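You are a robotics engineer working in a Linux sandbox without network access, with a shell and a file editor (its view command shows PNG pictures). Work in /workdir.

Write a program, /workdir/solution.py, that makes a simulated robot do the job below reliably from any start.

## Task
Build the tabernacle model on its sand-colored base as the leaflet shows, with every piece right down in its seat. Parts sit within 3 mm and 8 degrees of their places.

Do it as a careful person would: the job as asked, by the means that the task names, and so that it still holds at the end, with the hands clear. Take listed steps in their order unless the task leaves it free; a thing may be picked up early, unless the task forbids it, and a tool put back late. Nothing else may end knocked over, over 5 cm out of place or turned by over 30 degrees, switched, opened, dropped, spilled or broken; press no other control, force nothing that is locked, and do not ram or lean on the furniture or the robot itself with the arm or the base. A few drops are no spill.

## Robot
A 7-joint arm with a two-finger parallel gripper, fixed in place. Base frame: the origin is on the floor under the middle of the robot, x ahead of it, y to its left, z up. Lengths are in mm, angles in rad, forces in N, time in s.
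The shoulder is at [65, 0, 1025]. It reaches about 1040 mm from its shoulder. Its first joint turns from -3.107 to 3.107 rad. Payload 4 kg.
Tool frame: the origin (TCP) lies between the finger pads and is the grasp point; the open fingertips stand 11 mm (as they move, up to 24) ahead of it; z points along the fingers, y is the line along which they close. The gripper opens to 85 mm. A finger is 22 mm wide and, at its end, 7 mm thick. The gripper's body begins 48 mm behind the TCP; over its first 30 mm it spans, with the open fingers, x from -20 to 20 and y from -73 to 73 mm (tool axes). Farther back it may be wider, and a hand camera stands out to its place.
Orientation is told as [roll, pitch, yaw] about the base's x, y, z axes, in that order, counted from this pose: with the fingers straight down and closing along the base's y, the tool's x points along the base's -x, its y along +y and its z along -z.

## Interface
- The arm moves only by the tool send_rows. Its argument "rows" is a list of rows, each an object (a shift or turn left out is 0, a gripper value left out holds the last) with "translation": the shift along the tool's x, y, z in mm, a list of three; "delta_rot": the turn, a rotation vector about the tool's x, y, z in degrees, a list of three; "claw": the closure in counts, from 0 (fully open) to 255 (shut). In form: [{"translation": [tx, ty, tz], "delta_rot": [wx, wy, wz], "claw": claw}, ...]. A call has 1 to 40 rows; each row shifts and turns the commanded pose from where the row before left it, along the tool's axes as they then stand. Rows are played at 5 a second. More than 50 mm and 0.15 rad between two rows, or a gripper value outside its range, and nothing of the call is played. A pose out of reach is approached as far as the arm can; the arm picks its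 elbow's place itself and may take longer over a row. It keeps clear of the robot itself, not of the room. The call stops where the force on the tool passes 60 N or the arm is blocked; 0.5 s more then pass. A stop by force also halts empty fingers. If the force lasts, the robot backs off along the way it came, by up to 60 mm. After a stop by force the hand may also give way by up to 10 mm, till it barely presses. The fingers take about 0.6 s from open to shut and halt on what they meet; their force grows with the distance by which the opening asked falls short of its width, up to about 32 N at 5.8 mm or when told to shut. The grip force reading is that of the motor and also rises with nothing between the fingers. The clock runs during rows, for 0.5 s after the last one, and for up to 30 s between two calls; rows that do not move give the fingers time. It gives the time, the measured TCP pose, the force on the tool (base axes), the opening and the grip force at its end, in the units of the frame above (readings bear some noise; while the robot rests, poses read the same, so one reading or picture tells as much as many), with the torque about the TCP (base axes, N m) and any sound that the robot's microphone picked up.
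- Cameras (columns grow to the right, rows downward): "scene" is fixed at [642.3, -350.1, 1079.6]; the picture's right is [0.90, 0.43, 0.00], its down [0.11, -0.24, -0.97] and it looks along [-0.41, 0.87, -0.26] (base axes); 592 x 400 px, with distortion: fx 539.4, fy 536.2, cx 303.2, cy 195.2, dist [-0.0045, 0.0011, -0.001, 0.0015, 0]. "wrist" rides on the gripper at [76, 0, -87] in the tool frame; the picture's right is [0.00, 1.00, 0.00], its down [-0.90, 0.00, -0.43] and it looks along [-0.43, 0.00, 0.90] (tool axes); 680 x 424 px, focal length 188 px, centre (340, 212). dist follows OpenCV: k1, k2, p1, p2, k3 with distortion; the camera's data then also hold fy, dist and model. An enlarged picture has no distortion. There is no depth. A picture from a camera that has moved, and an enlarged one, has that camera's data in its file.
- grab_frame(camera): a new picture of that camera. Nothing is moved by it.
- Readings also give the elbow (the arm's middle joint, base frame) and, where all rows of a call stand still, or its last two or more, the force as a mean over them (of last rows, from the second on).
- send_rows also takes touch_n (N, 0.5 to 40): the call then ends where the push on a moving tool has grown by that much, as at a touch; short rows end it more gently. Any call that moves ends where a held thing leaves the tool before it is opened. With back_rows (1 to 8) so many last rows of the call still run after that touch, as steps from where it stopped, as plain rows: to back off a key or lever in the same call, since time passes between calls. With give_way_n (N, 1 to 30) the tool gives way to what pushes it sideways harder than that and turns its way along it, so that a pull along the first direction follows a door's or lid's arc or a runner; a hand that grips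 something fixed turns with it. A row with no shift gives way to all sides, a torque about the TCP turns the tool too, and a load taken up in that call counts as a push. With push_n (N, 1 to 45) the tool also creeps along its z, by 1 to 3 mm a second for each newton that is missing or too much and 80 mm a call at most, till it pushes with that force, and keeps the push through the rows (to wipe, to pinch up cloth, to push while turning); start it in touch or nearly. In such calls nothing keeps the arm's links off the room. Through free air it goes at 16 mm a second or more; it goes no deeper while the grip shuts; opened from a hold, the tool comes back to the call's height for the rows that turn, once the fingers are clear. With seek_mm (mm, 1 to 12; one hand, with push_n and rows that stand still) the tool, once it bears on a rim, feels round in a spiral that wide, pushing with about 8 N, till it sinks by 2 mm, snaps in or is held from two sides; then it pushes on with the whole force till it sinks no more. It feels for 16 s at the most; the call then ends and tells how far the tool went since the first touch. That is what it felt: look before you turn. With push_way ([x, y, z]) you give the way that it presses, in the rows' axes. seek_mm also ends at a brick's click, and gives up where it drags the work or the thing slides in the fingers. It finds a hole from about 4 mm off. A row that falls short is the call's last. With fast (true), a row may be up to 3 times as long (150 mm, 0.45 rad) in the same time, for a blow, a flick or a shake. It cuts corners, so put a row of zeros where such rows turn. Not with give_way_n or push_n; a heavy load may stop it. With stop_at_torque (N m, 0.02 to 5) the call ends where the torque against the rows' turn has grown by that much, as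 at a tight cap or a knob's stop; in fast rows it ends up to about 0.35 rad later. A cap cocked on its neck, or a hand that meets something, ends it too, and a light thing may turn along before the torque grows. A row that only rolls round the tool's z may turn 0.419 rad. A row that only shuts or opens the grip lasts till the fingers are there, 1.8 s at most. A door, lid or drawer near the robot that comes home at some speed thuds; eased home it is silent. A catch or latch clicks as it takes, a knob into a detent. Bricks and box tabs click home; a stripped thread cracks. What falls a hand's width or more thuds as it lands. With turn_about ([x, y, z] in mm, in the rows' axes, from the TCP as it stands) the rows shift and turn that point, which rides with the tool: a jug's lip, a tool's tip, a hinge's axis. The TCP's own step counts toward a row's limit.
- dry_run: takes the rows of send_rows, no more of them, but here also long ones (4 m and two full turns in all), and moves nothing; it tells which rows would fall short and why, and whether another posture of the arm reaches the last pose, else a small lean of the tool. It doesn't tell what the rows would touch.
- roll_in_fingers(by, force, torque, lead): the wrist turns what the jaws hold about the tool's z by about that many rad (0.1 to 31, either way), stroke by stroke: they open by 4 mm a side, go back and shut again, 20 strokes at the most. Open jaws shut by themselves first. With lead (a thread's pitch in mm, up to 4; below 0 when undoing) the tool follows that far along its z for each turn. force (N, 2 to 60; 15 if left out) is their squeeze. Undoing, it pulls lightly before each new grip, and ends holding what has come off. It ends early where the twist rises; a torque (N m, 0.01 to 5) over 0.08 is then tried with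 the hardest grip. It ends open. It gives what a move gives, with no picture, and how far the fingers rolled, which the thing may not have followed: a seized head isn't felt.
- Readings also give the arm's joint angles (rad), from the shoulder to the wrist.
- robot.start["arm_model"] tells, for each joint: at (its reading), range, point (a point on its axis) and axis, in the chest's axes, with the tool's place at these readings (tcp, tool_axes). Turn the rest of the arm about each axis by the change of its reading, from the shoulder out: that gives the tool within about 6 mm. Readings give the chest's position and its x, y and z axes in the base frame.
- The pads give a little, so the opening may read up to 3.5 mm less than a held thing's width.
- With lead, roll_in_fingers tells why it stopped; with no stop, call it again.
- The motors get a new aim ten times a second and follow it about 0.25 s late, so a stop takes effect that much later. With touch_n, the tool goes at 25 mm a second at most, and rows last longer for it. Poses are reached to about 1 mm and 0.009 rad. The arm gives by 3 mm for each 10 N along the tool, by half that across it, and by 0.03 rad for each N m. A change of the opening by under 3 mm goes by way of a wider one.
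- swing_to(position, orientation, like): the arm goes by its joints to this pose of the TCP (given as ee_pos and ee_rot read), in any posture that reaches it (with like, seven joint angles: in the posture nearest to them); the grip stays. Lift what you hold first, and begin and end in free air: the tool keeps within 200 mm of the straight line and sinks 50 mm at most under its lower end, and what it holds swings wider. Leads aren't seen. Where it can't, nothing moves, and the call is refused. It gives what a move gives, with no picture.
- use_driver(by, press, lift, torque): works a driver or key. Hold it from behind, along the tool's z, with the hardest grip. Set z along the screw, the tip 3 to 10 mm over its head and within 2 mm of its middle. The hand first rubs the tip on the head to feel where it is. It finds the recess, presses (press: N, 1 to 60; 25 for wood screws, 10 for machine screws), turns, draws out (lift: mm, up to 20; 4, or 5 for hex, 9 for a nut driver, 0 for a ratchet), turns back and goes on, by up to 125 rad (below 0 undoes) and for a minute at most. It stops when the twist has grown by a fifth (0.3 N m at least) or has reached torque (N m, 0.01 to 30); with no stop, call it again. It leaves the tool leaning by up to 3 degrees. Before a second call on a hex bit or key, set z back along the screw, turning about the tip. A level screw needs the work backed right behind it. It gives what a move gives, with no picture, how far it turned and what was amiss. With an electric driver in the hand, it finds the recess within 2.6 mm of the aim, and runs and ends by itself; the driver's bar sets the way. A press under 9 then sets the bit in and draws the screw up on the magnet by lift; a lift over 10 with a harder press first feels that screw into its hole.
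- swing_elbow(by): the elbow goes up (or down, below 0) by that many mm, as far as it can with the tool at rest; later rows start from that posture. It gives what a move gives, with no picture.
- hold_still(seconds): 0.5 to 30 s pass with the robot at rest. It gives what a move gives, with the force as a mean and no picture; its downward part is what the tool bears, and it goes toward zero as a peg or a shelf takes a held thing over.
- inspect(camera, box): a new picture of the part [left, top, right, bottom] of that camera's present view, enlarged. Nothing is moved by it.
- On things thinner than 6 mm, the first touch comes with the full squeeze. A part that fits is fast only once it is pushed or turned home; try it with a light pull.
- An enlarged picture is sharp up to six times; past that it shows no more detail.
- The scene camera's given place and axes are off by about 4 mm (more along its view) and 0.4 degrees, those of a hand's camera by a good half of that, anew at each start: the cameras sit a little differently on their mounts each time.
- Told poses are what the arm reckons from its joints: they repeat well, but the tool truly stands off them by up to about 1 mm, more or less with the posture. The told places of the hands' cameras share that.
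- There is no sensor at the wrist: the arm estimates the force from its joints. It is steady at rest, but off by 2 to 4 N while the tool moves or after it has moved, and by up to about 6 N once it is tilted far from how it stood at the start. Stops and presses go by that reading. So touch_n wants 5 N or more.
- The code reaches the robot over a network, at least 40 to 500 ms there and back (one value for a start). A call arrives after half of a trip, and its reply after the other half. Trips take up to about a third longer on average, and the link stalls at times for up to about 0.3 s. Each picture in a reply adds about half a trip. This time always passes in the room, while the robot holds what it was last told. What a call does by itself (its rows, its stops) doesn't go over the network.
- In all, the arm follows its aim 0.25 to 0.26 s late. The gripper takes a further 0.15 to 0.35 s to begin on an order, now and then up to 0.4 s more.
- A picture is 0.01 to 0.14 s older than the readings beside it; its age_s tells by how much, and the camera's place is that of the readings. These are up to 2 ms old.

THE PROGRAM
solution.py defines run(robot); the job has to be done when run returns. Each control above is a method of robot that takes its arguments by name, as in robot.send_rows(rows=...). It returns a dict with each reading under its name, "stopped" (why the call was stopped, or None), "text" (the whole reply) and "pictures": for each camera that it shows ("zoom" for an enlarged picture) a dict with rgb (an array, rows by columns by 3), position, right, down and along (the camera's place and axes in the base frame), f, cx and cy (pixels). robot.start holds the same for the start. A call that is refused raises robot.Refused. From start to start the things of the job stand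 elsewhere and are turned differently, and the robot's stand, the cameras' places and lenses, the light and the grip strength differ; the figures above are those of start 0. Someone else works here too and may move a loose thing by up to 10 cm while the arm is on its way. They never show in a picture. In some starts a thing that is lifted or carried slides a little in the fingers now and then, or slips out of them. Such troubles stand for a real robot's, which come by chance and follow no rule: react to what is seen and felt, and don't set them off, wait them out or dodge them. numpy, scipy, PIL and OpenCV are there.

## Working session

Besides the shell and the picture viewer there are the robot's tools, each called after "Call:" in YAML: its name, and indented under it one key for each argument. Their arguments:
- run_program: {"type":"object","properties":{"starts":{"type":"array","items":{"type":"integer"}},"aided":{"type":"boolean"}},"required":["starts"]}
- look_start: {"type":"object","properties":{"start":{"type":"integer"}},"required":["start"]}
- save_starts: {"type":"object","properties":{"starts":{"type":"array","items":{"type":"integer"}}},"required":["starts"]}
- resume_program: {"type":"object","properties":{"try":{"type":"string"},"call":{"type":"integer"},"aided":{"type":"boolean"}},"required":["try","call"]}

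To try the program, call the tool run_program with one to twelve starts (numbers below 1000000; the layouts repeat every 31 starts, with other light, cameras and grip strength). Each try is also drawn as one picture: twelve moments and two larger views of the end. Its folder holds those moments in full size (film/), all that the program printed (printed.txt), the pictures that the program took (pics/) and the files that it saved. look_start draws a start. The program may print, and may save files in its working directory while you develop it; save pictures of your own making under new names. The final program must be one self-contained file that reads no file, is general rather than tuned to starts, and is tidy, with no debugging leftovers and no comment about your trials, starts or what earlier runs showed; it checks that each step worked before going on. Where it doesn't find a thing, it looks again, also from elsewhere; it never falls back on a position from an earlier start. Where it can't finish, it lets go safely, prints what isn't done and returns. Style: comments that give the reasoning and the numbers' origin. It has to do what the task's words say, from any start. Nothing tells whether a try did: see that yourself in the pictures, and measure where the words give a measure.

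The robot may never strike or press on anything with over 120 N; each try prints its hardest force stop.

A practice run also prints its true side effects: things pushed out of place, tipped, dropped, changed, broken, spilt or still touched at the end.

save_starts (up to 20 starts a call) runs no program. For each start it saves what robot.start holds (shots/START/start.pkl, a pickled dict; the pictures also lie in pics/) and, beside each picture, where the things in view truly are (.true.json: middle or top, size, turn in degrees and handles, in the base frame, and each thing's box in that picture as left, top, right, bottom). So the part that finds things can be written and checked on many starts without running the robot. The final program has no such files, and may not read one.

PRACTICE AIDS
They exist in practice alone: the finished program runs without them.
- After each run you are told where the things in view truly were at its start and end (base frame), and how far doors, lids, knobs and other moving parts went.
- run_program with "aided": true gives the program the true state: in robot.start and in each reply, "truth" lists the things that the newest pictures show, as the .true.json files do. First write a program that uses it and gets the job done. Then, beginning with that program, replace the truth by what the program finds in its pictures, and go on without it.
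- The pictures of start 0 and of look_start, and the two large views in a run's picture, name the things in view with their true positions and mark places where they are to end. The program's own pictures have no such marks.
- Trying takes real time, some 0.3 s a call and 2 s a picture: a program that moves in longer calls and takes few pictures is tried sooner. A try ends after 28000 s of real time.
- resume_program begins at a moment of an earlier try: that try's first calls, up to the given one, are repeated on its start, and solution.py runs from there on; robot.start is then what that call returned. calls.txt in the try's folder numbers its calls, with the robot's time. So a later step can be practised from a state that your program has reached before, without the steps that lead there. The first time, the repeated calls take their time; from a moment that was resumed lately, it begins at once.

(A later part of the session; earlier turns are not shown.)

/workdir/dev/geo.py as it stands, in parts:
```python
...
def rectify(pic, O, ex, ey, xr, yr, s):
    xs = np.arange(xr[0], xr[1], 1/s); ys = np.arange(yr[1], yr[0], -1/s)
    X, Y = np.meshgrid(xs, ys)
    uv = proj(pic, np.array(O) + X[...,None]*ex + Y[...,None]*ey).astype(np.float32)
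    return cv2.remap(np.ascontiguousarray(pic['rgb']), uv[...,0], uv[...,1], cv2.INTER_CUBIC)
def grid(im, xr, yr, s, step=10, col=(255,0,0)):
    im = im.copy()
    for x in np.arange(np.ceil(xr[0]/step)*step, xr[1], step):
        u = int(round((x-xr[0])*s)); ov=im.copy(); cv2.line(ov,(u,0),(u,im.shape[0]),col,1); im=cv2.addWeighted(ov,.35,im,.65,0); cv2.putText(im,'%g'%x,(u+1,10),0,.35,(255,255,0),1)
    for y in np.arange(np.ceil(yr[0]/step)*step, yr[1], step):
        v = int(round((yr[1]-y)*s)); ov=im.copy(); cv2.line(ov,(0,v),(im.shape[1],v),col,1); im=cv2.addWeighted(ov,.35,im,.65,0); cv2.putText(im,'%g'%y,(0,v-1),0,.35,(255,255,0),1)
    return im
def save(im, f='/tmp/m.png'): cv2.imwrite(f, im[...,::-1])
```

Call:
run_program:
  starts: [2,0,4,5,7,9,17,14]
  aided: true

```text
start 2: the program ran to its end; ended at 58 s after 34 calls; force stops 0; side effects: none; picture: runs/008_start2/film.png
truly, at the start (base frame, mm): tabernacle base middle [285.0, 477.0, 749.0], turned -46.0 degrees; long wall middle [83.0, 678.0, 784.0], turned -46.0 degrees; long wall middle [114.0, 707.0, 784.0], turned -46.0 degrees; long wall middle [144.0, 736.0, 784.0], turned -46.0 degrees; long wall middle [174.0, 765.0, 784.0], turned -46.0 degrees; short wall middle [53.0, 649.0, 784.0], turned -46.0 degrees; pillar middle [412.0, 307.0, 786.0], turned -54.0 degrees; pillar middle [448.0, 333.0, 786.0], turned -54.0 degrees; veil middle [-8.0, 591.0, 776.0], turned -46.0 degrees; pillar middle [484.0, 359.0, 786.0], turned -54.0 degrees; pillar middle [519.0, 385.0, 786.0], turned -54.0 degrees; door screen middle [22.0, 620.0, 776.0], turned -46.0 degrees; ark chest middle [137.0, 408.0, 755.0], turned -118.0 degrees; winged ark cover middle [228.0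, 264.0, 755.0], turned 83.0 degrees; incense altar middle [90.0, 381.0, 760.0], turned 156.0 degrees; bronze altar middle [356.0, 133.0, 758.0], turned 129.0 degrees
truly, at the end (base frame, mm): tabernacle base middle [285.0, 477.0, 749.0], turned -46.0 degrees; long wall middle [83.0, 678.0, 784.0], turned -46.0 degrees; long wall middle [114.0, 707.0, 784.0], turned -46.0 degrees; long wall middle [144.0, 736.0, 784.0], turned -46.0 degrees; long wall middle [174.0, 765.0, 784.0], turned -46.0 degrees; short wall middle [53.0, 649.0, 784.0], turned -46.0 degrees; pillar middle [412.0, 307.0, 786.0], turned -54.0 degrees; pillar middle [448.0, 333.0, 786.0], turned -54.0 degrees; veil middle [-8.0, 591.0, 776.0], turned -46.0 degrees; pillar middle [484.0, 359.0, 786.0], turned -54.0 degrees; pillar middle [519.0, 385.0, 786.0], turned -54.0 degrees; door screen middle [22.0, 620.0, 776.0], turned -46.0 degrees; ark chest middle [137.0, 408.0, 755.0], turned -118.0 degrees; winged ark cover middle [228.0, 264.0, 755.0], turned 83.0 degrees; incense altar middle [90.0, 381.0, 760.0], turned 156.0 degrees; bronze altar middle [356.0, 133.0, 758.0], turned 129.0 degrees
go [ 355.3  326.2 1100. ] -> [355.0, 326.1, 1099.6] [0.002, -0.001, -0.803] None [] F [-0.7, 0.0, -0.1] w 85.1 cmdrot [ 0.     0.    -0.803]
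zoom first 187.8 rt 1.2 16
go [281.2 423.3 911. ] -> [280.7, 423.8, 911.6] [0.0, 0.0, -0.803] None [] F [-1.8, 1.3, 1.1] w 85.1 cmdrot [ 0.     0.    -0.803]
zoom cal0 375.5 rt 1.5 16
go [ 187.2  382.5 1051. ] -> [187.7, 382.5, 1050.8] [-0.002, 0.003, -2.372] None [] F [-0.1, 1.0, 1.9] w 85.1 cmdrot [ 0.     0.    -2.374]
zoom wide 187.8 rt 1.4 16
zoom cal1 562.4 rt 1.3 16
zoom tile 657.9 rt 1.1 16
zoom tile 654.7 rt 0.8 16
zoom tile 657.9 rt 1.0 16
zoom tile 657.9 rt 0.8 16
zoom tile 657.9 rt 0.8 16
zoom tile 657.9 rt 0.6 16
go [231.2 475.1 911. ] -> [231.7, 474.6, 909.7] [0.007, 0.003, 2.339] None [] F [0.3, 1.4, 2.0] w 85.1 cmdrot [0.    0.    2.339]
zoom cal2 375.5 rt 1.4 16
go [215.9 410.3 871. ] -> [215.3, 410.5, 871.4] [-0.002, 0.003, -2.377] None [] F [-1.2, 1.3, 1.0] w 85.1 cmdrot [ 0.     0.    -2.374]
zoom cal3 300.4 rt 1.1 16
zoom open 375.5 rt 1.0 16
go [197.2 392.2 867. ] -> [197.4, 392.2, 866.2] [0.0, 0.436, -2.376] None [] F [-0.6, 1.2, 0.5] w 85.1 cmdrot [ 0.     0.436 -2.374]
zoom cal4 375.5 rt 0.9 16
go [197.2 392.2 867. ] -> [197.0, 392.2, 867.5] [0.0, 0.436, -2.374] None [] F [-2.5, 0.5, -0.7] w 30.5 cmdrot [ 0.     0.436 -2.374]
zoom w30 375.5 rt 1.1 16
go [215.9 410.3 871. ] -> [216.5, 409.5, 871.0] [-0.003, 0.0, -2.37] None [] F [0.6, -1.9, 0.4] w 30.5 cmdrot [ 0.     0.    -2.374]
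go [215.9 410.3 871. ] -> [215.3, 410.9, 871.3] [-0.003, 0.0, -2.37] None [] F [-0.1, 1.4, -0.2] w 7.3 cmdrot [ 0.     0.    -2.374]
zoom w8 375.5 rt 1.4 16
go [ 100  480 1000] -> [99.7, 481.0, 999.3] [0.005, -0.005, -1.503] None [] F [1.8, -1.2, 0.8] w 7.3 cmdrot [ 0.   0.  -1.5]
go [-149.4  488.  1054.6] -> [-149.1, 488.3, 1054.3] [-0.261, 0.002, -1.623] None [] F [-1.6, -0.9, 0.3] w 84.8 cmdrot [-0.262  0.    -1.623]
go [-149.4  488.  1054.6] -> [-148.5, 488.7, 1055.2] [0.0, 0.265, -0.054] None [] F [0.0, 1.0, 1.2] w 84.8 cmdrot [ 0.     0.262 -0.053]
go [-149.4  488.  1054.6] -> [-149.8, 487.8, 1054.0] [-0.266, -0.002, -1.621] None [] F [-0.6, 0.4, 0.2] w 19.9 cmdrot [-0.262  0.    -1.623]
go [-149.4  488.  1054.6] -> [-149.4, 488.0, 1055.2] [0.005, 0.258, -0.056] None [] F [-1.7, -0.1, 0.6] w 19.9 cmdrot [ 0.     0.262 -0.053]

start 0: the program crashed; ended at 1 s after 1 calls; force stops 0; side effects: none; picture: runs/008_start0/film.png
truly, at the start (base frame, mm): tabernacle base middle [354.0, 498.0, 749.0], turned -39.0 degrees; long wall middle [114.0, 630.0, 784.0], turned -46.0 degrees; long wall middle [144.0, 659.0, 784.0], turned -46.0 degrees; long wall middle [174.0, 688.0, 784.0], turned -46.0 degrees; long wall middle [204.0, 718.0, 784.0], turned -46.0 degrees; short wall middle [84.0, 600.0, 784.0], turned -46.0 degrees; pillar middle [492.0, 271.0, 786.0], turned -38.0 degrees; pillar middle [519.0, 305.0, 786.0], turned -38.0 degrees; veil middle [24.0, 541.0, 776.0], turned -46.0 degrees; pillar middle [546.0, 340.0, 786.0], turned -38.0 degrees; pillar middle [574.0, 375.0, 786.0], turned -38.0 degrees; door screen middle [54.0, 571.0, 776.0], turned -46.0 degrees; ark chest middle [309.0, 287.0, 755.0], turned 89.0 degrees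; winged ark cover middle [150.0, 435.0, 755.0], turned -119.0 degrees; incense altar middle [241.0, 460.0, 760.0], turned -118.0 degrees; bronze altar middle [416.0, 141.0, 758.0], turned 102.0 degrees
truly, at the end (base frame, mm): tabernacle base middle [354.0, 498.0, 749.0], turned -39.0 degrees; long wall middle [114.0, 630.0, 784.0], turned -46.0 degrees; long wall middle [144.0, 659.0, 784.0], turned -46.0 degrees; long wall middle [174.0, 688.0, 784.0], turned -46.0 degrees; long wall middle [204.0, 718.0, 784.0], turned -46.0 degrees; short wall middle [84.0, 600.0, 784.0], turned -46.0 degrees; pillar middle [492.0, 271.0, 786.0], turned -38.0 degrees; pillar middle [519.0, 305.0, 786.0], turned -38.0 degrees; veil middle [24.0, 541.0, 776.0], turned -46.0 degrees; pillar middle [546.0, 340.0, 786.0], turned -38.0 degrees; pillar middle [574.0, 375.0, 786.0], turned -38.0 degrees; door screen middle [54.0, 571.0, 776.0], turned -46.0 degrees; ark chest middle [309.0, 287.0, 755.0], turned 89.0 degrees; winged ark cover middle [150.0, 435.0, 755.0], turned -119.0 degrees; incense altar middle [241.0, 460.0, 760.0], turned -118.0 degrees; bronze altar middle [416.0, 141.0, 758.0], turned 102.0 degrees
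go [ -56.2  424.4 1100. ] -> [-62.8, 448.3, 982.2] [0.0, 0.0, 0.0] stopped in row 1: the arm was blocked (arm near the robot's body); the commanded pose is now the measured one [] F [-0.1, 0.3, 0.0] w 85.1 cmdrot [ 0.     0.    -0.681]
Traceback (most recent call last):
  File "solution.py", line 68, in run
    a.go([60+440*np.cos(az),440*np.sin(az),1100], down(by))
    ~~~~^^^^^^^^^^^^^^^^^^^^^^^^^^^^^^^^^^^^^^^^^^^^^^^^^^^
  File "solution.py", line 31, in go
    if np.linalg.norm(s.p-p)>12 and not kw: raise RuntimeError('short')
                                            ^^^^^^^^^^^^^^^^^^^^^^^^^^^
RuntimeError: short

start 4: the program crashed; ended at 3 s after 1 calls; force stops 0; side effects: none; picture: runs/008_start4/film.png
truly, at the start (base frame, mm): tabernacle base middle [544.0, 23.0, 749.0], turned -90.0 degrees; long wall middle [493.0, 297.0, 784.0], turned -90.0 degrees; long wall middle [535.0, 297.0, 784.0], turned -90.0 degrees; long wall middle [577.0, 297.0, 784.0], turned -90.0 degrees; long wall middle [619.0, 297.0, 784.0], turned -90.0 degrees; short wall middle [451.0, 298.0, 784.0], turned -90.0 degrees; pillar middle [575.0, -208.0, 786.0], turned -88.0 degrees; pillar middle [619.0, -207.0, 786.0], turned -88.0 degrees; veil middle [367.0, 298.0, 776.0], turned -90.0 degrees; pillar middle [663.0, -205.0, 786.0], turned -88.0 degrees; pillar middle [707.0, -203.0, 786.0], turned -88.0 degrees; door screen middle [409.0, 298.0, 776.0], turned -90.0 degrees; ark chest middle [393.0, 80.0, 755.0], turned 32.0 degrees; winged ark cover middle [648.0, -10.0, 755.0], turned -168.0 degrees; incense altar middle [382.0, 138.0, 760.0], turned -123.0 degrees; bronze altar middle [352.0, -203.0, 758.0], turned 76.0 degrees
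truly, at the end (base frame, mm): tabernacle base middle [544.0, 23.0, 749.0], turned -90.0 degrees; long wall middle [493.0, 297.0, 784.0], turned -90.0 degrees; long wall middle [535.0, 297.0, 784.0], turned -90.0 degrees; long wall middle [577.0, 297.0, 784.0], turned -90.0 degrees; long wall middle [619.0, 297.0, 784.0], turned -90.0 degrees; short wall middle [451.0, 298.0, 784.0], turned -90.0 degrees; pillar middle [575.0, -208.0, 786.0], turned -88.0 degrees; pillar middle [619.0, -207.0, 786.0], turned -88.0 degrees; veil middle [367.0, 298.0, 776.0], turned -90.0 degrees; pillar middle [663.0, -205.0, 786.0], turned -88.0 degrees; pillar middle [707.0, -203.0, 786.0], turned -88.0 degrees; door screen middle [409.0, 298.0, 776.0], turned -90.0 degrees; ark chest middle [393.0, 80.0, 755.0], turned 32.0 degrees; winged ark cover middle [648.0, -10.0, 755.0], turned -168.0 degrees; incense altar middle [382.0, 138.0, 760.0], turned -123.0 degrees; bronze altar middle [352.0, -203.0, 758.0], turned 76.0 degrees
go [ 453.6 -196.6 1100. ] -> [460.0, -200.6, 1083.1] [0.003, 0.0, -1.311] None [] F [0.4, 1.0, 0.2] w 85.2 cmdrot [ 0.     0.    -1.571]
Traceback (most recent call last):
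  File "solution.py", line 68, in run
    a.go([60+440*np.cos(az),440*np.sin(az),1100], down(by))
    ~~~~^^^^^^^^^^^^^^^^^^^^^^^^^^^^^^^^^^^^^^^^^^^^^^^^^^^
  File "solution.py", line 31, in go
    if np.linalg.norm(s.p-p)>12 and not kw: raise RuntimeError('short')
                                            ^^^^^^^^^^^^^^^^^^^^^^^^^^^
RuntimeError: short

start 5: the program ran to its end; ended at 33 s after 25 calls; force stops 0; side effects: none; picture: runs/008_start5/film.png
truly, at the start (base frame, mm): tabernacle base middle [445.0, 343.0, 749.0], turned -48.0 degrees; long wall middle [240.0, 548.0, 784.0], turned -43.0 degrees; long wall middle [269.0, 579.0, 784.0], turned -43.0 degrees; long wall middle [298.0, 609.0, 784.0], turned -43.0 degrees; long wall middle [326.0, 640.0, 784.0], turned -43.0 degrees; short wall middle [211.0, 518.0, 784.0], turned -43.0 degrees; pillar middle [569.0, 127.0, 786.0], turned -55.0 degrees; pillar middle [605.0, 152.0, 786.0], turned -55.0 degrees; veil middle [153.0, 456.0, 776.0], turned -43.0 degrees; pillar middle [641.0, 178.0, 786.0], turned -55.0 degrees; pillar middle [677.0, 203.0, 786.0], turned -55.0 degrees; door screen middle [182.0, 487.0, 776.0], turned -43.0 degrees; ark chest middle [190.0, 319.0, 755.0], turned 2.0 degrees; winged ark cover middle [324.0, 281.0, 755.0], turned 9.0 degrees; incense altar middle [307.0, 172.0, 760.0], turned 152.0 degrees; bronze altar middle [431.0, 145.0, 758.0], turned -156.0 degrees
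truly, at the end (base frame, mm): tabernacle base middle [445.0, 343.0, 749.0], turned -48.0 degrees; long wall middle [240.0, 548.0, 784.0], turned -43.0 degrees; long wall middle [269.0, 579.0, 784.0], turned -43.0 degrees; long wall middle [298.0, 609.0, 784.0], turned -43.0 degrees; long wall middle [326.0, 640.0, 784.0], turned -43.0 degrees; short wall middle [211.0, 518.0, 784.0], turned -43.0 degrees; pillar middle [569.0, 127.0, 786.0], turned -55.0 degrees; pillar middle [605.0, 152.0, 786.0], turned -55.0 degrees; veil middle [153.0, 456.0, 776.0], turned -43.0 degrees; pillar middle [641.0, 178.0, 786.0], turned -55.0 degrees; pillar middle [677.0, 203.0, 786.0], turned -55.0 degrees; door screen middle [182.0, 487.0, 776.0], turned -43.0 degrees; ark chest middle [190.0, 319.0, 755.0], turned 2.0 degrees; winged ark cover middle [324.0, 281.0, 755.0], turned 9.0 degrees; incense altar middle [307.0, 172.0, 760.0], turned 152.0 degrees; bronze altar middle [431.0, 145.0, 758.0], turned -156.0 degrees
go [  76.6  439.7 1100. ] -> [76.1, 439.9, 1099.8] [0.005, 0.0, -0.836] None [] F [0.7, 2.1, 0.6] w 85.3 cmdrot [ 0.     0.    -0.838]
zoom first 187.8 rt 1.3 16
go [439.4 289.5 911. ] -> [439.0, 288.4, 910.5] [-0.003, 0.002, -0.841] None [] F [0.2, 2.7, -0.7] w 85.3 cmdrot [ 0.     0.    -0.838]
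zoom cal0 375.5 rt 1.3 16
go [ 343.9  252.  1051. ] -> [343.9, 251.6, 1051.2] [0.002, -0.002, -2.405] None [] F [1.1, 1.5, -0.3] w 85.3 cmdrot [ 0.     0.    -2.409]
zoom wide 187.8 rt 1.5 16
zoom cal1 560.6 rt 0.7 16
zoom tile 652.5 rt 0.7 16
zoom tile 657.9 rt 1.0 16
zoom tile 657.9 rt 0.7 16
zoom tile 657.9 rt 0.8 16
zoom tile 654.7 rt 0.7 16
zoom tile 654.7 rt 0.9 16
go [391.2 343.  911. ] -> [390.6, 343.4, 910.6] [0.0, 0.002, 2.305] None [] F [1.4, 1.8, 1.9] w 85.3 cmdrot [0.    0.    2.304]
zoom cal2 375.5 rt 1.3 16
go [373.7 278.8 871. ] -> [374.8, 278.7, 870.5] [-0.007, -0.002, -2.409] None [] F [-0.3, 1.9, -1.1] w 85.3 cmdrot [ 0.     0.    -2.409]
zoom cal3 300.4 rt 0.9 16
zoom open 375.5 rt 0.7 16
go [354.3 261.3 867. ] -> [353.7, 261.1, 867.5] [0.009, 0.436, -2.412] None [] F [-0.9, 1.6, 0.8] w 85.3 cmdrot [-0.     0.436 -2.409]
zoom cal4 375.5 rt 1.3 16
go [354.3 261.3 867. ] -> [353.9, 261.8, 867.1] [0.0, 0.438, -2.407] None [] F [1.0, 2.0, 1.2] w 30.2 cmdrot [-0.     0.436 -2.409]
zoom w30 375.5 rt 0.9 16
go [373.7 278.8 871. ] -> [373.6, 278.4, 870.8] [-0.005, 0.002, -2.407] None [] F [-0.1, -0.8, 0.4] w 30.2 cmdrot [ 0.     0.    -2.409]
go [373.7 278.8 871. ] -> [373.6, 278.4, 870.9] [0.004, 0.0, -2.407] None [] F [-1.0, -0.5, 1.0] w 7.2 cmdrot [ 0.     0.    -2.409]
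zoom w8 375.5 rt 1.0 16

start 7: the program ran to its end; ended at 28 s after 25 calls; force stops 0; side effects: none; picture: runs/008_start7/film.png
truly, at the start (base frame, mm): tabernacle base middle [542.0, 499.0, 749.0], turned -42.0 degrees; long wall middle [273.0, 635.0, 784.0], turned -45.0 degrees; long wall middle [302.0, 665.0, 784.0], turned -45.0 degrees; long wall middle [332.0, 695.0, 784.0], turned -45.0 degrees; long wall middle [361.0, 725.0, 784.0], turned -45.0 degrees; short wall middle [243.0, 605.0, 784.0], turned -45.0 degrees; pillar middle [632.0, 268.0, 786.0], turned -41.0 degrees; pillar middle [661.0, 302.0, 786.0], turned -41.0 degrees; veil middle [185.0, 545.0, 776.0], turned -45.0 degrees; pillar middle [689.0, 335.0, 786.0], turned -41.0 degrees; pillar middle [718.0, 368.0, 786.0], turned -41.0 degrees; door screen middle [214.0, 575.0, 776.0], turned -45.0 degrees; ark chest middle [345.0, 331.0, 755.0], turned -162.0 degrees; winged ark cover middle [448.0, 412.0, 755.0], turned 90.0 degrees; incense altar middle [328.0, 423.0, 760.0], turned -175.0 degrees; bronze altar middle [393.0, 467.0, 758.0], turned -177.0 degrees
truly, at the end (base frame, mm): tabernacle base middle [542.0, 499.0, 749.0], turned -42.0 degrees; long wall middle [273.0, 635.0, 784.0], turned -45.0 degrees; long wall middle [302.0, 665.0, 784.0], turned -45.0 degrees; long wall middle [332.0, 695.0, 784.0], turned -45.0 degrees; long wall middle [361.0, 725.0, 784.0], turned -45.0 degrees; short wall middle [243.0, 605.0, 784.0], turned -45.0 degrees; pillar middle [632.0, 268.0, 786.0], turned -41.0 degrees; pillar middle [661.0, 302.0, 786.0], turned -41.0 degrees; veil middle [185.0, 545.0, 776.0], turned -45.0 degrees; pillar middle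 [689.0, 335.0, 786.0], turned -41.0 degrees; pillar middle [718.0, 368.0, 786.0], turned -41.0 degrees; door screen middle [214.0, 575.0, 776.0], turned -45.0 degrees; ark chest middle [345.0, 331.0, 755.0], turned -162.0 degrees; winged ark cover middle [448.0, 412.0, 755.0], turned 90.0 degrees; incense altar middle [328.0, 423.0, 760.0], turned -175.0 degrees; bronze altar middle [393.0, 467.0, 758.0], turned -177.0 degrees
go [  73.3  439.8 1100. ] -> [73.3, 439.5, 1099.7] [0.002, -0.002, -0.737] None [] F [-0.9, -1.2, 1.1] w 85.3 cmdrot [ 0.     0.    -0.733]
zoom first 187.8 rt 1.3 16
go [542.  445.2 911. ] -> [541.8, 446.4, 909.6] [-0.003, 0.0, -0.726] None [] F [0.0, 2.2, 0.4] w 85.3 cmdrot [ 0.     0.    -0.733]
zoom cal0 375.5 rt 1.7 16
go [ 451.   397.9 1051. ] -> [450.6, 399.0, 1052.0] [0.002, -0.002, -2.305] None [] F [0.0, 0.8, -1.5] w 85.3 cmdrot [ 0.     0.    -2.304]
zoom wide 187.8 rt 1.3 16
zoom cal1 562.4 rt 0.8 16
zoom tile 654.7 rt 0.6 16
zoom tile 657.9 rt 0.5 16
zoom tile 657.9 rt 0.6 16
zoom tile 654.7 rt 0.5 16
zoom tile 652.5 rt 0.5 16
zoom tile 654.7 rt 0.6 16
go [488.5 493.4 911. ] -> [488.0, 493.4, 911.1] [0.002, -0.006, 2.409] None [] F [-0.3, -0.8, 1.1] w 85.3 cmdrot [0.    0.    2.409]
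zoom cal2 375.5 rt 0.8 16
go [477.8 427.7 871. ] -> [478.0, 428.2, 871.4] [0.0, 0.004, -2.305] None [] F [-0.8, 1.0, 1.3] w 85.3 cmdrot [ 0.     0.    -2.304]
zoom cal3 300.4 rt 1.2 16
zoom open 375.5 rt 0.6 16
go [460.3 408.3 867. ] -> [460.1, 408.4, 867.2] [-0.002, 0.433, -2.302] None [] F [-1.7, 0.6, -0.1] w 85.3 cmdrot [ 0.     0.436 -2.304]
zoom cal4 375.5 rt 0.7 16
go [460.3 408.3 867. ] -> [460.1, 408.3, 867.0] [0.0, 0.438, -2.309] None [] F [0.9, -0.5, -1.0] w 30.4 cmdrot [ 0.     0.436 -2.304]
zoom w30 375.5 rt 0.8 16
go [477.8 427.7 871. ] -> [478.2, 427.5, 870.6] [0.005, 0.004, -2.299] None [] F [-1.5, -0.7, -1.1] w 30.4 cmdrot [ 0.     0.    -2.304]
go [477.8 427.7 871. ] -> [477.7, 428.4, 871.8] [0.0, -0.004, -2.308] None [] F [-0.7, -0.3, 1.9] w 8.8 cmdrot [ 0.     0.    -2.304]
zoom w8 375.5 rt 0.9 16

start 9: the program ran to its end; ended at 33 s after 25 calls; force stops 0; side effects: none; picture: runs/008_start9/film.png
truly, at the start (base frame, mm): tabernacle base middle [396.0, 497.0, 749.0], turned -42.0 degrees; long wall middle [164.0, 632.0, 784.0], turned -44.0 degrees; long wall middle [194.0, 663.0, 784.0], turned -44.0 degrees; long wall middle [223.0, 693.0, 784.0], turned -44.0 degrees; long wall middle [252.0, 723.0, 784.0], turned -44.0 degrees; short wall middle [135.0, 602.0, 784.0], turned -44.0 degrees; pillar middle [532.0, 260.0, 786.0], turned -30.0 degrees; pillar middle [554.0, 298.0, 786.0], turned -30.0 degrees; veil middle [77.0, 542.0, 776.0], turned -44.0 degrees; pillar middle [576.0, 336.0, 786.0], turned -30.0 degrees; pillar middle [598.0, 375.0, 786.0], turned -30.0 degrees; door screen middle [106.0, 572.0, 776.0], turned -44.0 degrees; ark chest middle [178.0, 505.0, 755.0], turned 21.0 degrees; winged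 ark cover middle [218.0, 361.0, 755.0], turned -49.0 degrees; incense altar middle [268.0, 253.0, 760.0], turned -137.0 degrees; bronze altar middle [363.0, 295.0, 758.0], turned -40.0 degrees
truly, at the end (base frame, mm): tabernacle base middle [396.0, 497.0, 749.0], turned -42.0 degrees; long wall middle [164.0, 632.0, 784.0], turned -44.0 degrees; long wall middle [194.0, 663.0, 784.0], turned -44.0 degrees; long wall middle [223.0, 693.0, 784.0], turned -44.0 degrees; long wall middle [252.0, 723.0, 784.0], turned -44.0 degrees; short wall middle [135.0, 602.0, 784.0], turned -44.0 degrees; pillar middle [532.0, 260.0, 786.0], turned -30.0 degrees; pillar middle [554.0, 298.0, 786.0], turned -30.0 degrees; veil middle [77.0, 542.0, 776.0], turned -44.0 degrees; pillar middle [576.0, 336.0, 786.0], turned -30.0 degrees; pillar middle [598.0, 375.0, 786.0], turned -30.0 degrees; door screen middle [106.0, 572.0, 776.0], turned -44.0 degrees; ark chest middle [178.0, 505.0, 755.0], turned 21.0 degrees; winged ark cover middle [218.0, 361.0, 755.0], turned -49.0 degrees; incense altar middle [268.0, 253.0, 760.0], turned -137.0 degrees; bronze altar middle [363.0, 295.0, 758.0], turned -40.0 degrees
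go [  34.3  439.2 1100. ] -> [34.4, 439.7, 1100.0] [-0.002, 0.002, -0.728] None [] F [-0.7, 0.7, -1.6] w 85.3 cmdrot [ 0.     0.    -0.733]
zoom first 187.8 rt 1.4 16
go [396.  443.2 911. ] -> [396.4, 440.0, 911.2] [0.0, 0.004, -0.736] None [] F [-0.2, 1.3, -0.2] w 85.3 cmdrot [ 0.     0.    -0.733]
zoom cal0 375.5 rt 1.3 16
go [ 305.   395.9 1051. ] -> [304.5, 397.3, 1050.6] [0.004, -0.006, -2.307] None [] F [-0.1, 0.6, -0.9] w 85.3 cmdrot [ 0.     0.    -2.304]
zoom wide 187.8 rt 1.4 16
zoom cal1 562.4 rt 0.7 16
zoom tile 657.9 rt 0.8 16
zoom tile 654.7 rt 1.1 16
zoom tile 657.9 rt 0.8 16
zoom tile 657.9 rt 0.7 16
zoom tile 657.9 rt 0.8 16
zoom tile 657.9 rt 0.8 16
go [342.5 491.4 911. ] -> [343.3, 491.6, 912.0] [-0.002, 0.004, 2.414] None [] F [-0.7, -0.9, -1.3] w 85.3 cmdrot [0.    0.    2.409]
zoom cal2 375.5 rt 1.3 16
go [331.8 425.7 871. ] -> [330.8, 426.8, 870.6] [-0.003, 0.002, -2.311] None [] F [-0.2, 1.5, -1.1] w 85.3 cmdrot [ 0.     0.    -2.304]
zoom cal3 300.4 rt 1.0 16
zoom open 375.5 rt 0.8 16
go [314.3 406.3 867. ] -> [314.4, 405.8, 866.9] [-0.002, 0.441, -2.304] None [] F [-1.0, 0.4, -2.1] w 85.3 cmdrot [ 0.     0.436 -2.304]
zoom cal4 375.5 rt 1.4 16
go [314.3 406.3 867. ] -> [314.6, 405.8, 867.0] [-0.002, 0.433, -2.304] None [] F [-0.6, -1.2, -0.9] w 30.0 cmdrot [ 0.     0.436 -2.304]
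zoom w30 375.5 rt 1.2 16
go [331.8 425.7 871. ] -> [331.9, 425.6, 871.2] [0.009, 0.0, -2.301] None [] F [-1.9, 0.3, -0.6] w 30.0 cmdrot [ 0.     0.    -2.304]
go [331.8 425.7 871. ] -> [331.7, 425.9, 871.2] [-0.007, -0.002, -2.309] None [] F [-1.5, 0.0, -0.3] w 7.6 cmdrot [ 0.     0.    -2.304]
zoom w8 375.5 rt 0.8 16

start 17: the program ran to its end; ended at 26 s after 25 calls; force stops 0; side effects: none; picture: runs/008_start17/film.png
truly, at the start (base frame, mm): tabernacle base middle [370.0, 535.0, 749.0], turned -46.0 degrees; long wall middle [141.0, 707.0, 784.0], turned -51.0 degrees; long wall middle [174.0, 734.0, 784.0], turned -51.0 degrees; long wall middle [207.0, 760.0, 784.0], turned -51.0 degrees; long wall middle [239.0, 786.0, 784.0], turned -51.0 degrees; short wall middle [109.0, 681.0, 784.0], turned -51.0 degrees; pillar middle [491.0, 363.0, 786.0], turned -45.0 degrees; pillar middle [523.0, 394.0, 786.0], turned -45.0 degrees; veil middle [43.0, 628.0, 776.0], turned -51.0 degrees; pillar middle [554.0, 425.0, 786.0], turned -45.0 degrees; pillar middle [585.0, 456.0, 786.0], turned -45.0 degrees; door screen middle [76.0, 654.0, 776.0], turned -51.0 degrees; ark chest middle [123.0, 491.0, 755.0], turned -154.0 degrees; winged ark cover middle [473.0, 623.0, 755.0], turned 24.0 degrees; incense altar middle [202.0, 414.0, 760.0], turned -169.0 degrees; bronze altar middle [648.0, 423.0, 758.0], turned 116.0 degrees
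truly, at the end (base frame, mm): tabernacle base middle [370.0, 535.0, 749.0], turned -46.0 degrees; long wall middle [141.0, 707.0, 784.0], turned -51.0 degrees; long wall middle [174.0, 734.0, 784.0], turned -51.0 degrees; long wall middle [207.0, 760.0, 784.0], turned -51.0 degrees; short wall middle [109.0, 681.0, 784.0], turned -51.0 degrees; pillar middle [491.0, 363.0, 786.0], turned -45.0 degrees; pillar middle [523.0, 394.0, 786.0], turned -45.0 degrees; veil middle [43.0, 628.0, 776.0], turned -51.0 degrees; pillar middle [554.0, 425.0, 786.0], turned -45.0 degrees; pillar middle [585.0, 456.0, 786.0], turned -45.0 degrees; door screen middle [76.0, 654.0, 776.0], turned -51.0 degrees; ark chest middle [123.0, 491.0, 755.0], turned -154.0 degrees; winged ark cover middle [473.0, 623.0, 755.0], turned 24.0 degrees; incense altar middle [202.0, 414.0, 760.0], turned -169.0 degrees; bronze altar middle [648.0, 423.0, 758.0], turned 116.0 degrees; bread table middle [279.0, 444.0, 758.0], turned -83.0 degrees
go [ 201.8  416.5 1100. ] -> [201.8, 416.3, 1099.7] [0.003, 0.002, -0.801] None [] F [0.6, 0.6, -2.4] w 85.3 cmdrot [ 0.     0.    -0.803]
zoom first 187.8 rt 1.3 16
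go [366.2 481.3 911. ] -> [366.2, 480.3, 910.8] [0.0, -0.002, -0.801] None [] F [0.8, -1.1, -2.7] w 85.3 cmdrot [ 0.     0.    -0.803]
zoom cal0 375.5 rt 1.2 16
go [ 272.2  440.5 1051. ] -> [272.4, 441.2, 1051.3] [0.0, -0.009, -2.378] None [] F [-0.5, -0.2, -2.3] w 85.3 cmdrot [ 0.     0.    -2.374]
zoom wide 187.8 rt 1.4 16
zoom cal1 562.4 rt 0.6 16
zoom tile 652.5 rt 0.6 16
zoom tile 657.9 rt 0.6 16
zoom tile 657.9 rt 0.6 16
zoom tile 657.9 rt 0.6 16
zoom tile 657.9 rt 0.5 16
zoom tile 657.9 rt 0.5 16
go [316.2 533.1 911. ] -> [316.7, 534.0, 911.2] [-0.002, 0.004, 2.341] None [] F [-0.2, -0.1, -2.6] w 85.3 cmdrot [0.    0.    2.339]
zoom cal2 375.5 rt 1.3 16
go [300.9 468.3 871. ] -> [300.5, 468.6, 871.2] [-0.002, 0.004, -2.374] None [] F [-0.1, -0.3, -1.4] w 85.3 cmdrot [ 0.     0.    -2.374]
zoom cal3 300.4 rt 1.0 16
zoom open 375.5 rt 0.6 16
go [282.2 450.2 867. ] -> [282.3, 450.1, 867.1] [-0.005, 0.438, -2.377] None [] F [0.3, 1.6, -1.4] w 85.3 cmdrot [ 0.     0.436 -2.374]
zoom cal4 375.5 rt 1.0 16
go [282.2 450.2 867. ] -> [282.1, 450.4, 866.7] [0.002, 0.435, -2.374] None [] F [0.9, 1.5, -1.3] w 30.2 cmdrot [ 0.     0.436 -2.374]
zoom w30 375.5 rt 0.8 16
go [300.9 468.3 871. ] -> [300.7, 467.9, 871.6] [0.0, 0.0, -2.374] None [] F [-0.5, -0.6, -2.1] w 30.2 cmdrot [ 0.     0.    -2.374]
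go [300.9 468.3 871. ] -> [300.7, 468.0, 870.9] [0.0, 0.0, -2.374] None [] F [0.1, 0.5, -1.5] w 7.2 cmdrot [ 0.     0.    -2.374]
zoom w8 375.5 rt 1.3 16

start 14: the program ran to its end; ended at 33 s after 25 calls; force stops 0; side effects: none; picture: runs/008_start14/film.png
truly, at the start (base frame, mm): tabernacle base middle [437.0, 426.0, 749.0], turned -52.0 degrees; long wall middle [242.0, 608.0, 784.0], turned -50.0 degrees; long wall middle [274.0, 635.0, 784.0], turned -50.0 degrees; long wall middle [306.0, 662.0, 784.0], turned -50.0 degrees; long wall middle [338.0, 689.0, 784.0], turned -50.0 degrees; short wall middle [210.0, 581.0, 784.0], turned -50.0 degrees; pillar middle [627.0, 290.0, 786.0], turned -61.0 degrees; pillar middle [666.0, 311.0, 786.0], turned -61.0 degrees; veil middle [146.0, 526.0, 776.0], turned -50.0 degrees; pillar middle [704.0, 332.0, 786.0], turned -61.0 degrees; pillar middle [742.0, 354.0, 786.0], turned -61.0 degrees; door screen middle [178.0, 553.0, 776.0], turned -50.0 degrees; ark chest middle [286.0, 356.0, 755.0], turned 57.0 degrees; winged ark cover middle [358.0, 227.0, 755.0], turned -148.0 degrees; incense altar middle [111.0, 487.0, 760.0], turned -174.0 degrees; bronze altar middle [483.0, 142.0, 758.0], turned 109.0 degrees
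truly, at the end (base frame, mm): tabernacle base middle [437.0, 426.0, 749.0], turned -52.0 degrees; long wall middle [242.0, 608.0, 784.0], turned -50.0 degrees; long wall middle [274.0, 635.0, 784.0], turned -50.0 degrees; long wall middle [306.0, 662.0, 784.0], turned -50.0 degrees; long wall middle [338.0, 689.0, 784.0], turned -50.0 degrees; short wall middle [210.0, 581.0, 784.0], turned -50.0 degrees; pillar middle [627.0, 290.0, 786.0], turned -61.0 degrees; pillar middle [666.0, 311.0, 786.0], turned -61.0 degrees; veil middle [146.0, 526.0, 776.0], turned -50.0 degrees; pillar middle [704.0, 332.0, 786.0], turned -61.0 degrees; pillar middle [742.0, 354.0, 786.0], turned -61.0 degrees; door screen middle [178.0, 553.0, 776.0], turned -50.0 degrees; ark chest middle [286.0, 356.0, 755.0], turned 57.0 degrees; winged ark cover middle [358.0, 227.0, 755.0], turned -148.0 degrees; incense altar middle [111.0, 487.0, 760.0], turned -174.0 degrees; bronze altar middle [483.0, 142.0, 758.0], turned 109.0 degrees
go [ 212.3  412.8 1100. ] -> [212.4, 413.0, 1100.1] [0.0, 0.0, -0.904] None [] F [0.5, 0.8, -1.8] w 85.2 cmdrot [ 0.     0.    -0.908]
zoom first 187.8 rt 1.4 16
go [427.6 373.  911. ] -> [428.2, 372.5, 910.1] [-0.002, 0.0, -0.913] None [] F [-0.7, 0.7, -1.1] w 85.2 cmdrot [ 0.     0.    -0.908]
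zoom cal0 375.5 rt 1.2 16
go [ 329.8  342.3 1051. ] -> [328.7, 341.3, 1051.3] [0.002, 0.003, -2.477] None [] F [-0.1, 0.1, -1.4] w 85.2 cmdrot [ 0.     0.    -2.478]
zoom wide 187.8 rt 1.4 16
zoom cal1 562.4 rt 0.7 16
zoom tile 654.7 rt 0.8 16
zoom tile 657.9 rt 0.9 16
zoom tile 654.7 rt 0.6 16
zoom tile 657.9 rt 0.7 16
zoom tile 657.9 rt 0.7 16
zoom tile 657.9 rt 0.8 16
go [383.3 429.7 911. ] -> [383.0, 430.2, 911.4] [-0.002, 0.0, 2.238] None [] F [-0.3, 0.1, 0.0] w 85.2 cmdrot [0.    0.    2.234]
zoom cal2 375.5 rt 1.3 16
go [361.4 366.9 871. ] -> [361.4, 367.7, 870.1] [-0.005, -0.003, -2.481] None [] F [-1.0, 0.9, -0.6] w 85.2 cmdrot [ 0.     0.    -2.478]
zoom cal3 300.4 rt 1.0 16
zoom open 375.5 rt 0.9 16
go [340.8 350.8 867. ] -> [340.7, 350.2, 866.9] [0.0, 0.438, -2.477] None [] F [-0.9, 0.0, 0.1] w 85.2 cmdrot [ 0.     0.436 -2.478]
zoom cal4 375.5 rt 0.9 16
go [340.8 350.8 867. ] -> [340.7, 350.3, 866.9] [0.0, 0.438, -2.477] None [] F [0.3, 0.0, -0.8] w 30.5 cmdrot [ 0.     0.436 -2.478]
zoom w30 375.5 rt 1.3 16
go [361.4 366.9 871. ] -> [361.2, 367.4, 870.9] [0.002, -0.002, -2.482] None [] F [-0.8, -0.4, -0.7] w 30.5 cmdrot [ 0.     0.    -2.478]
go [361.4 366.9 871. ] -> [361.5, 366.4, 871.0] [0.002, -0.002, -2.482] None [] F [0.6, 2.1, -0.4] w 7.2 cmdrot [ 0.     0.    -2.478]
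zoom w8 375.5 rt 1.0 16
```

```bash
cd /workdir; ls runs
```

```text
002_start1
003_start2
004_start2
005_start2
006_start2
007_start2
008_start0
008_start14
008_start17
008_start2
008_start4
008_start5
008_start7
008_start9
```

```bash
cd /workdir; cat > /tmp/a.py <<'EOF'
import sys; sys.path.insert(0,'dev')
from geo import *
log=pickle.load(open('runs/008_start2/log.pkl','rb'))
def v(e,xr,yr,s):
    R=e['R']; ex=R[:,1] if e['tag'].endswith(' 0') else R[:,0]
    sg=1 if ex@e['pic']['right']>0 else -1
    im=rectify(e['pic'],e['p']+sg*ex*3.7+R[:,2]*7.5,ex,-R[:,2],xr,yr,s)
    im=(255*(im/255.)**0.6).astype(np.uint8)
    return grid(im,xr,yr,s,step=10)
g=[e for e in log if e['tag'].startswith('grip')]
save(np.vstack([np.hstack([v(g[0],(-60,120),(-30,170),4),v(g[1],(-90,90),(-30,170),4)]),np.hstack([v(g[2],(-60,120),(-30,170),4),v(g[3],(-90,90),(-30,170),4)])]))
EOF
python3 /tmp/a.py; ls runs/008_start0/film
```

```text
00_0s.png
01_0s.png
02_0s.png
03_0s.png
04_0s.png
05_0s.png
06_1s.png
07_1s.png
08_1s.png
09_1s.png
10_1s.png
11_1s.png
```

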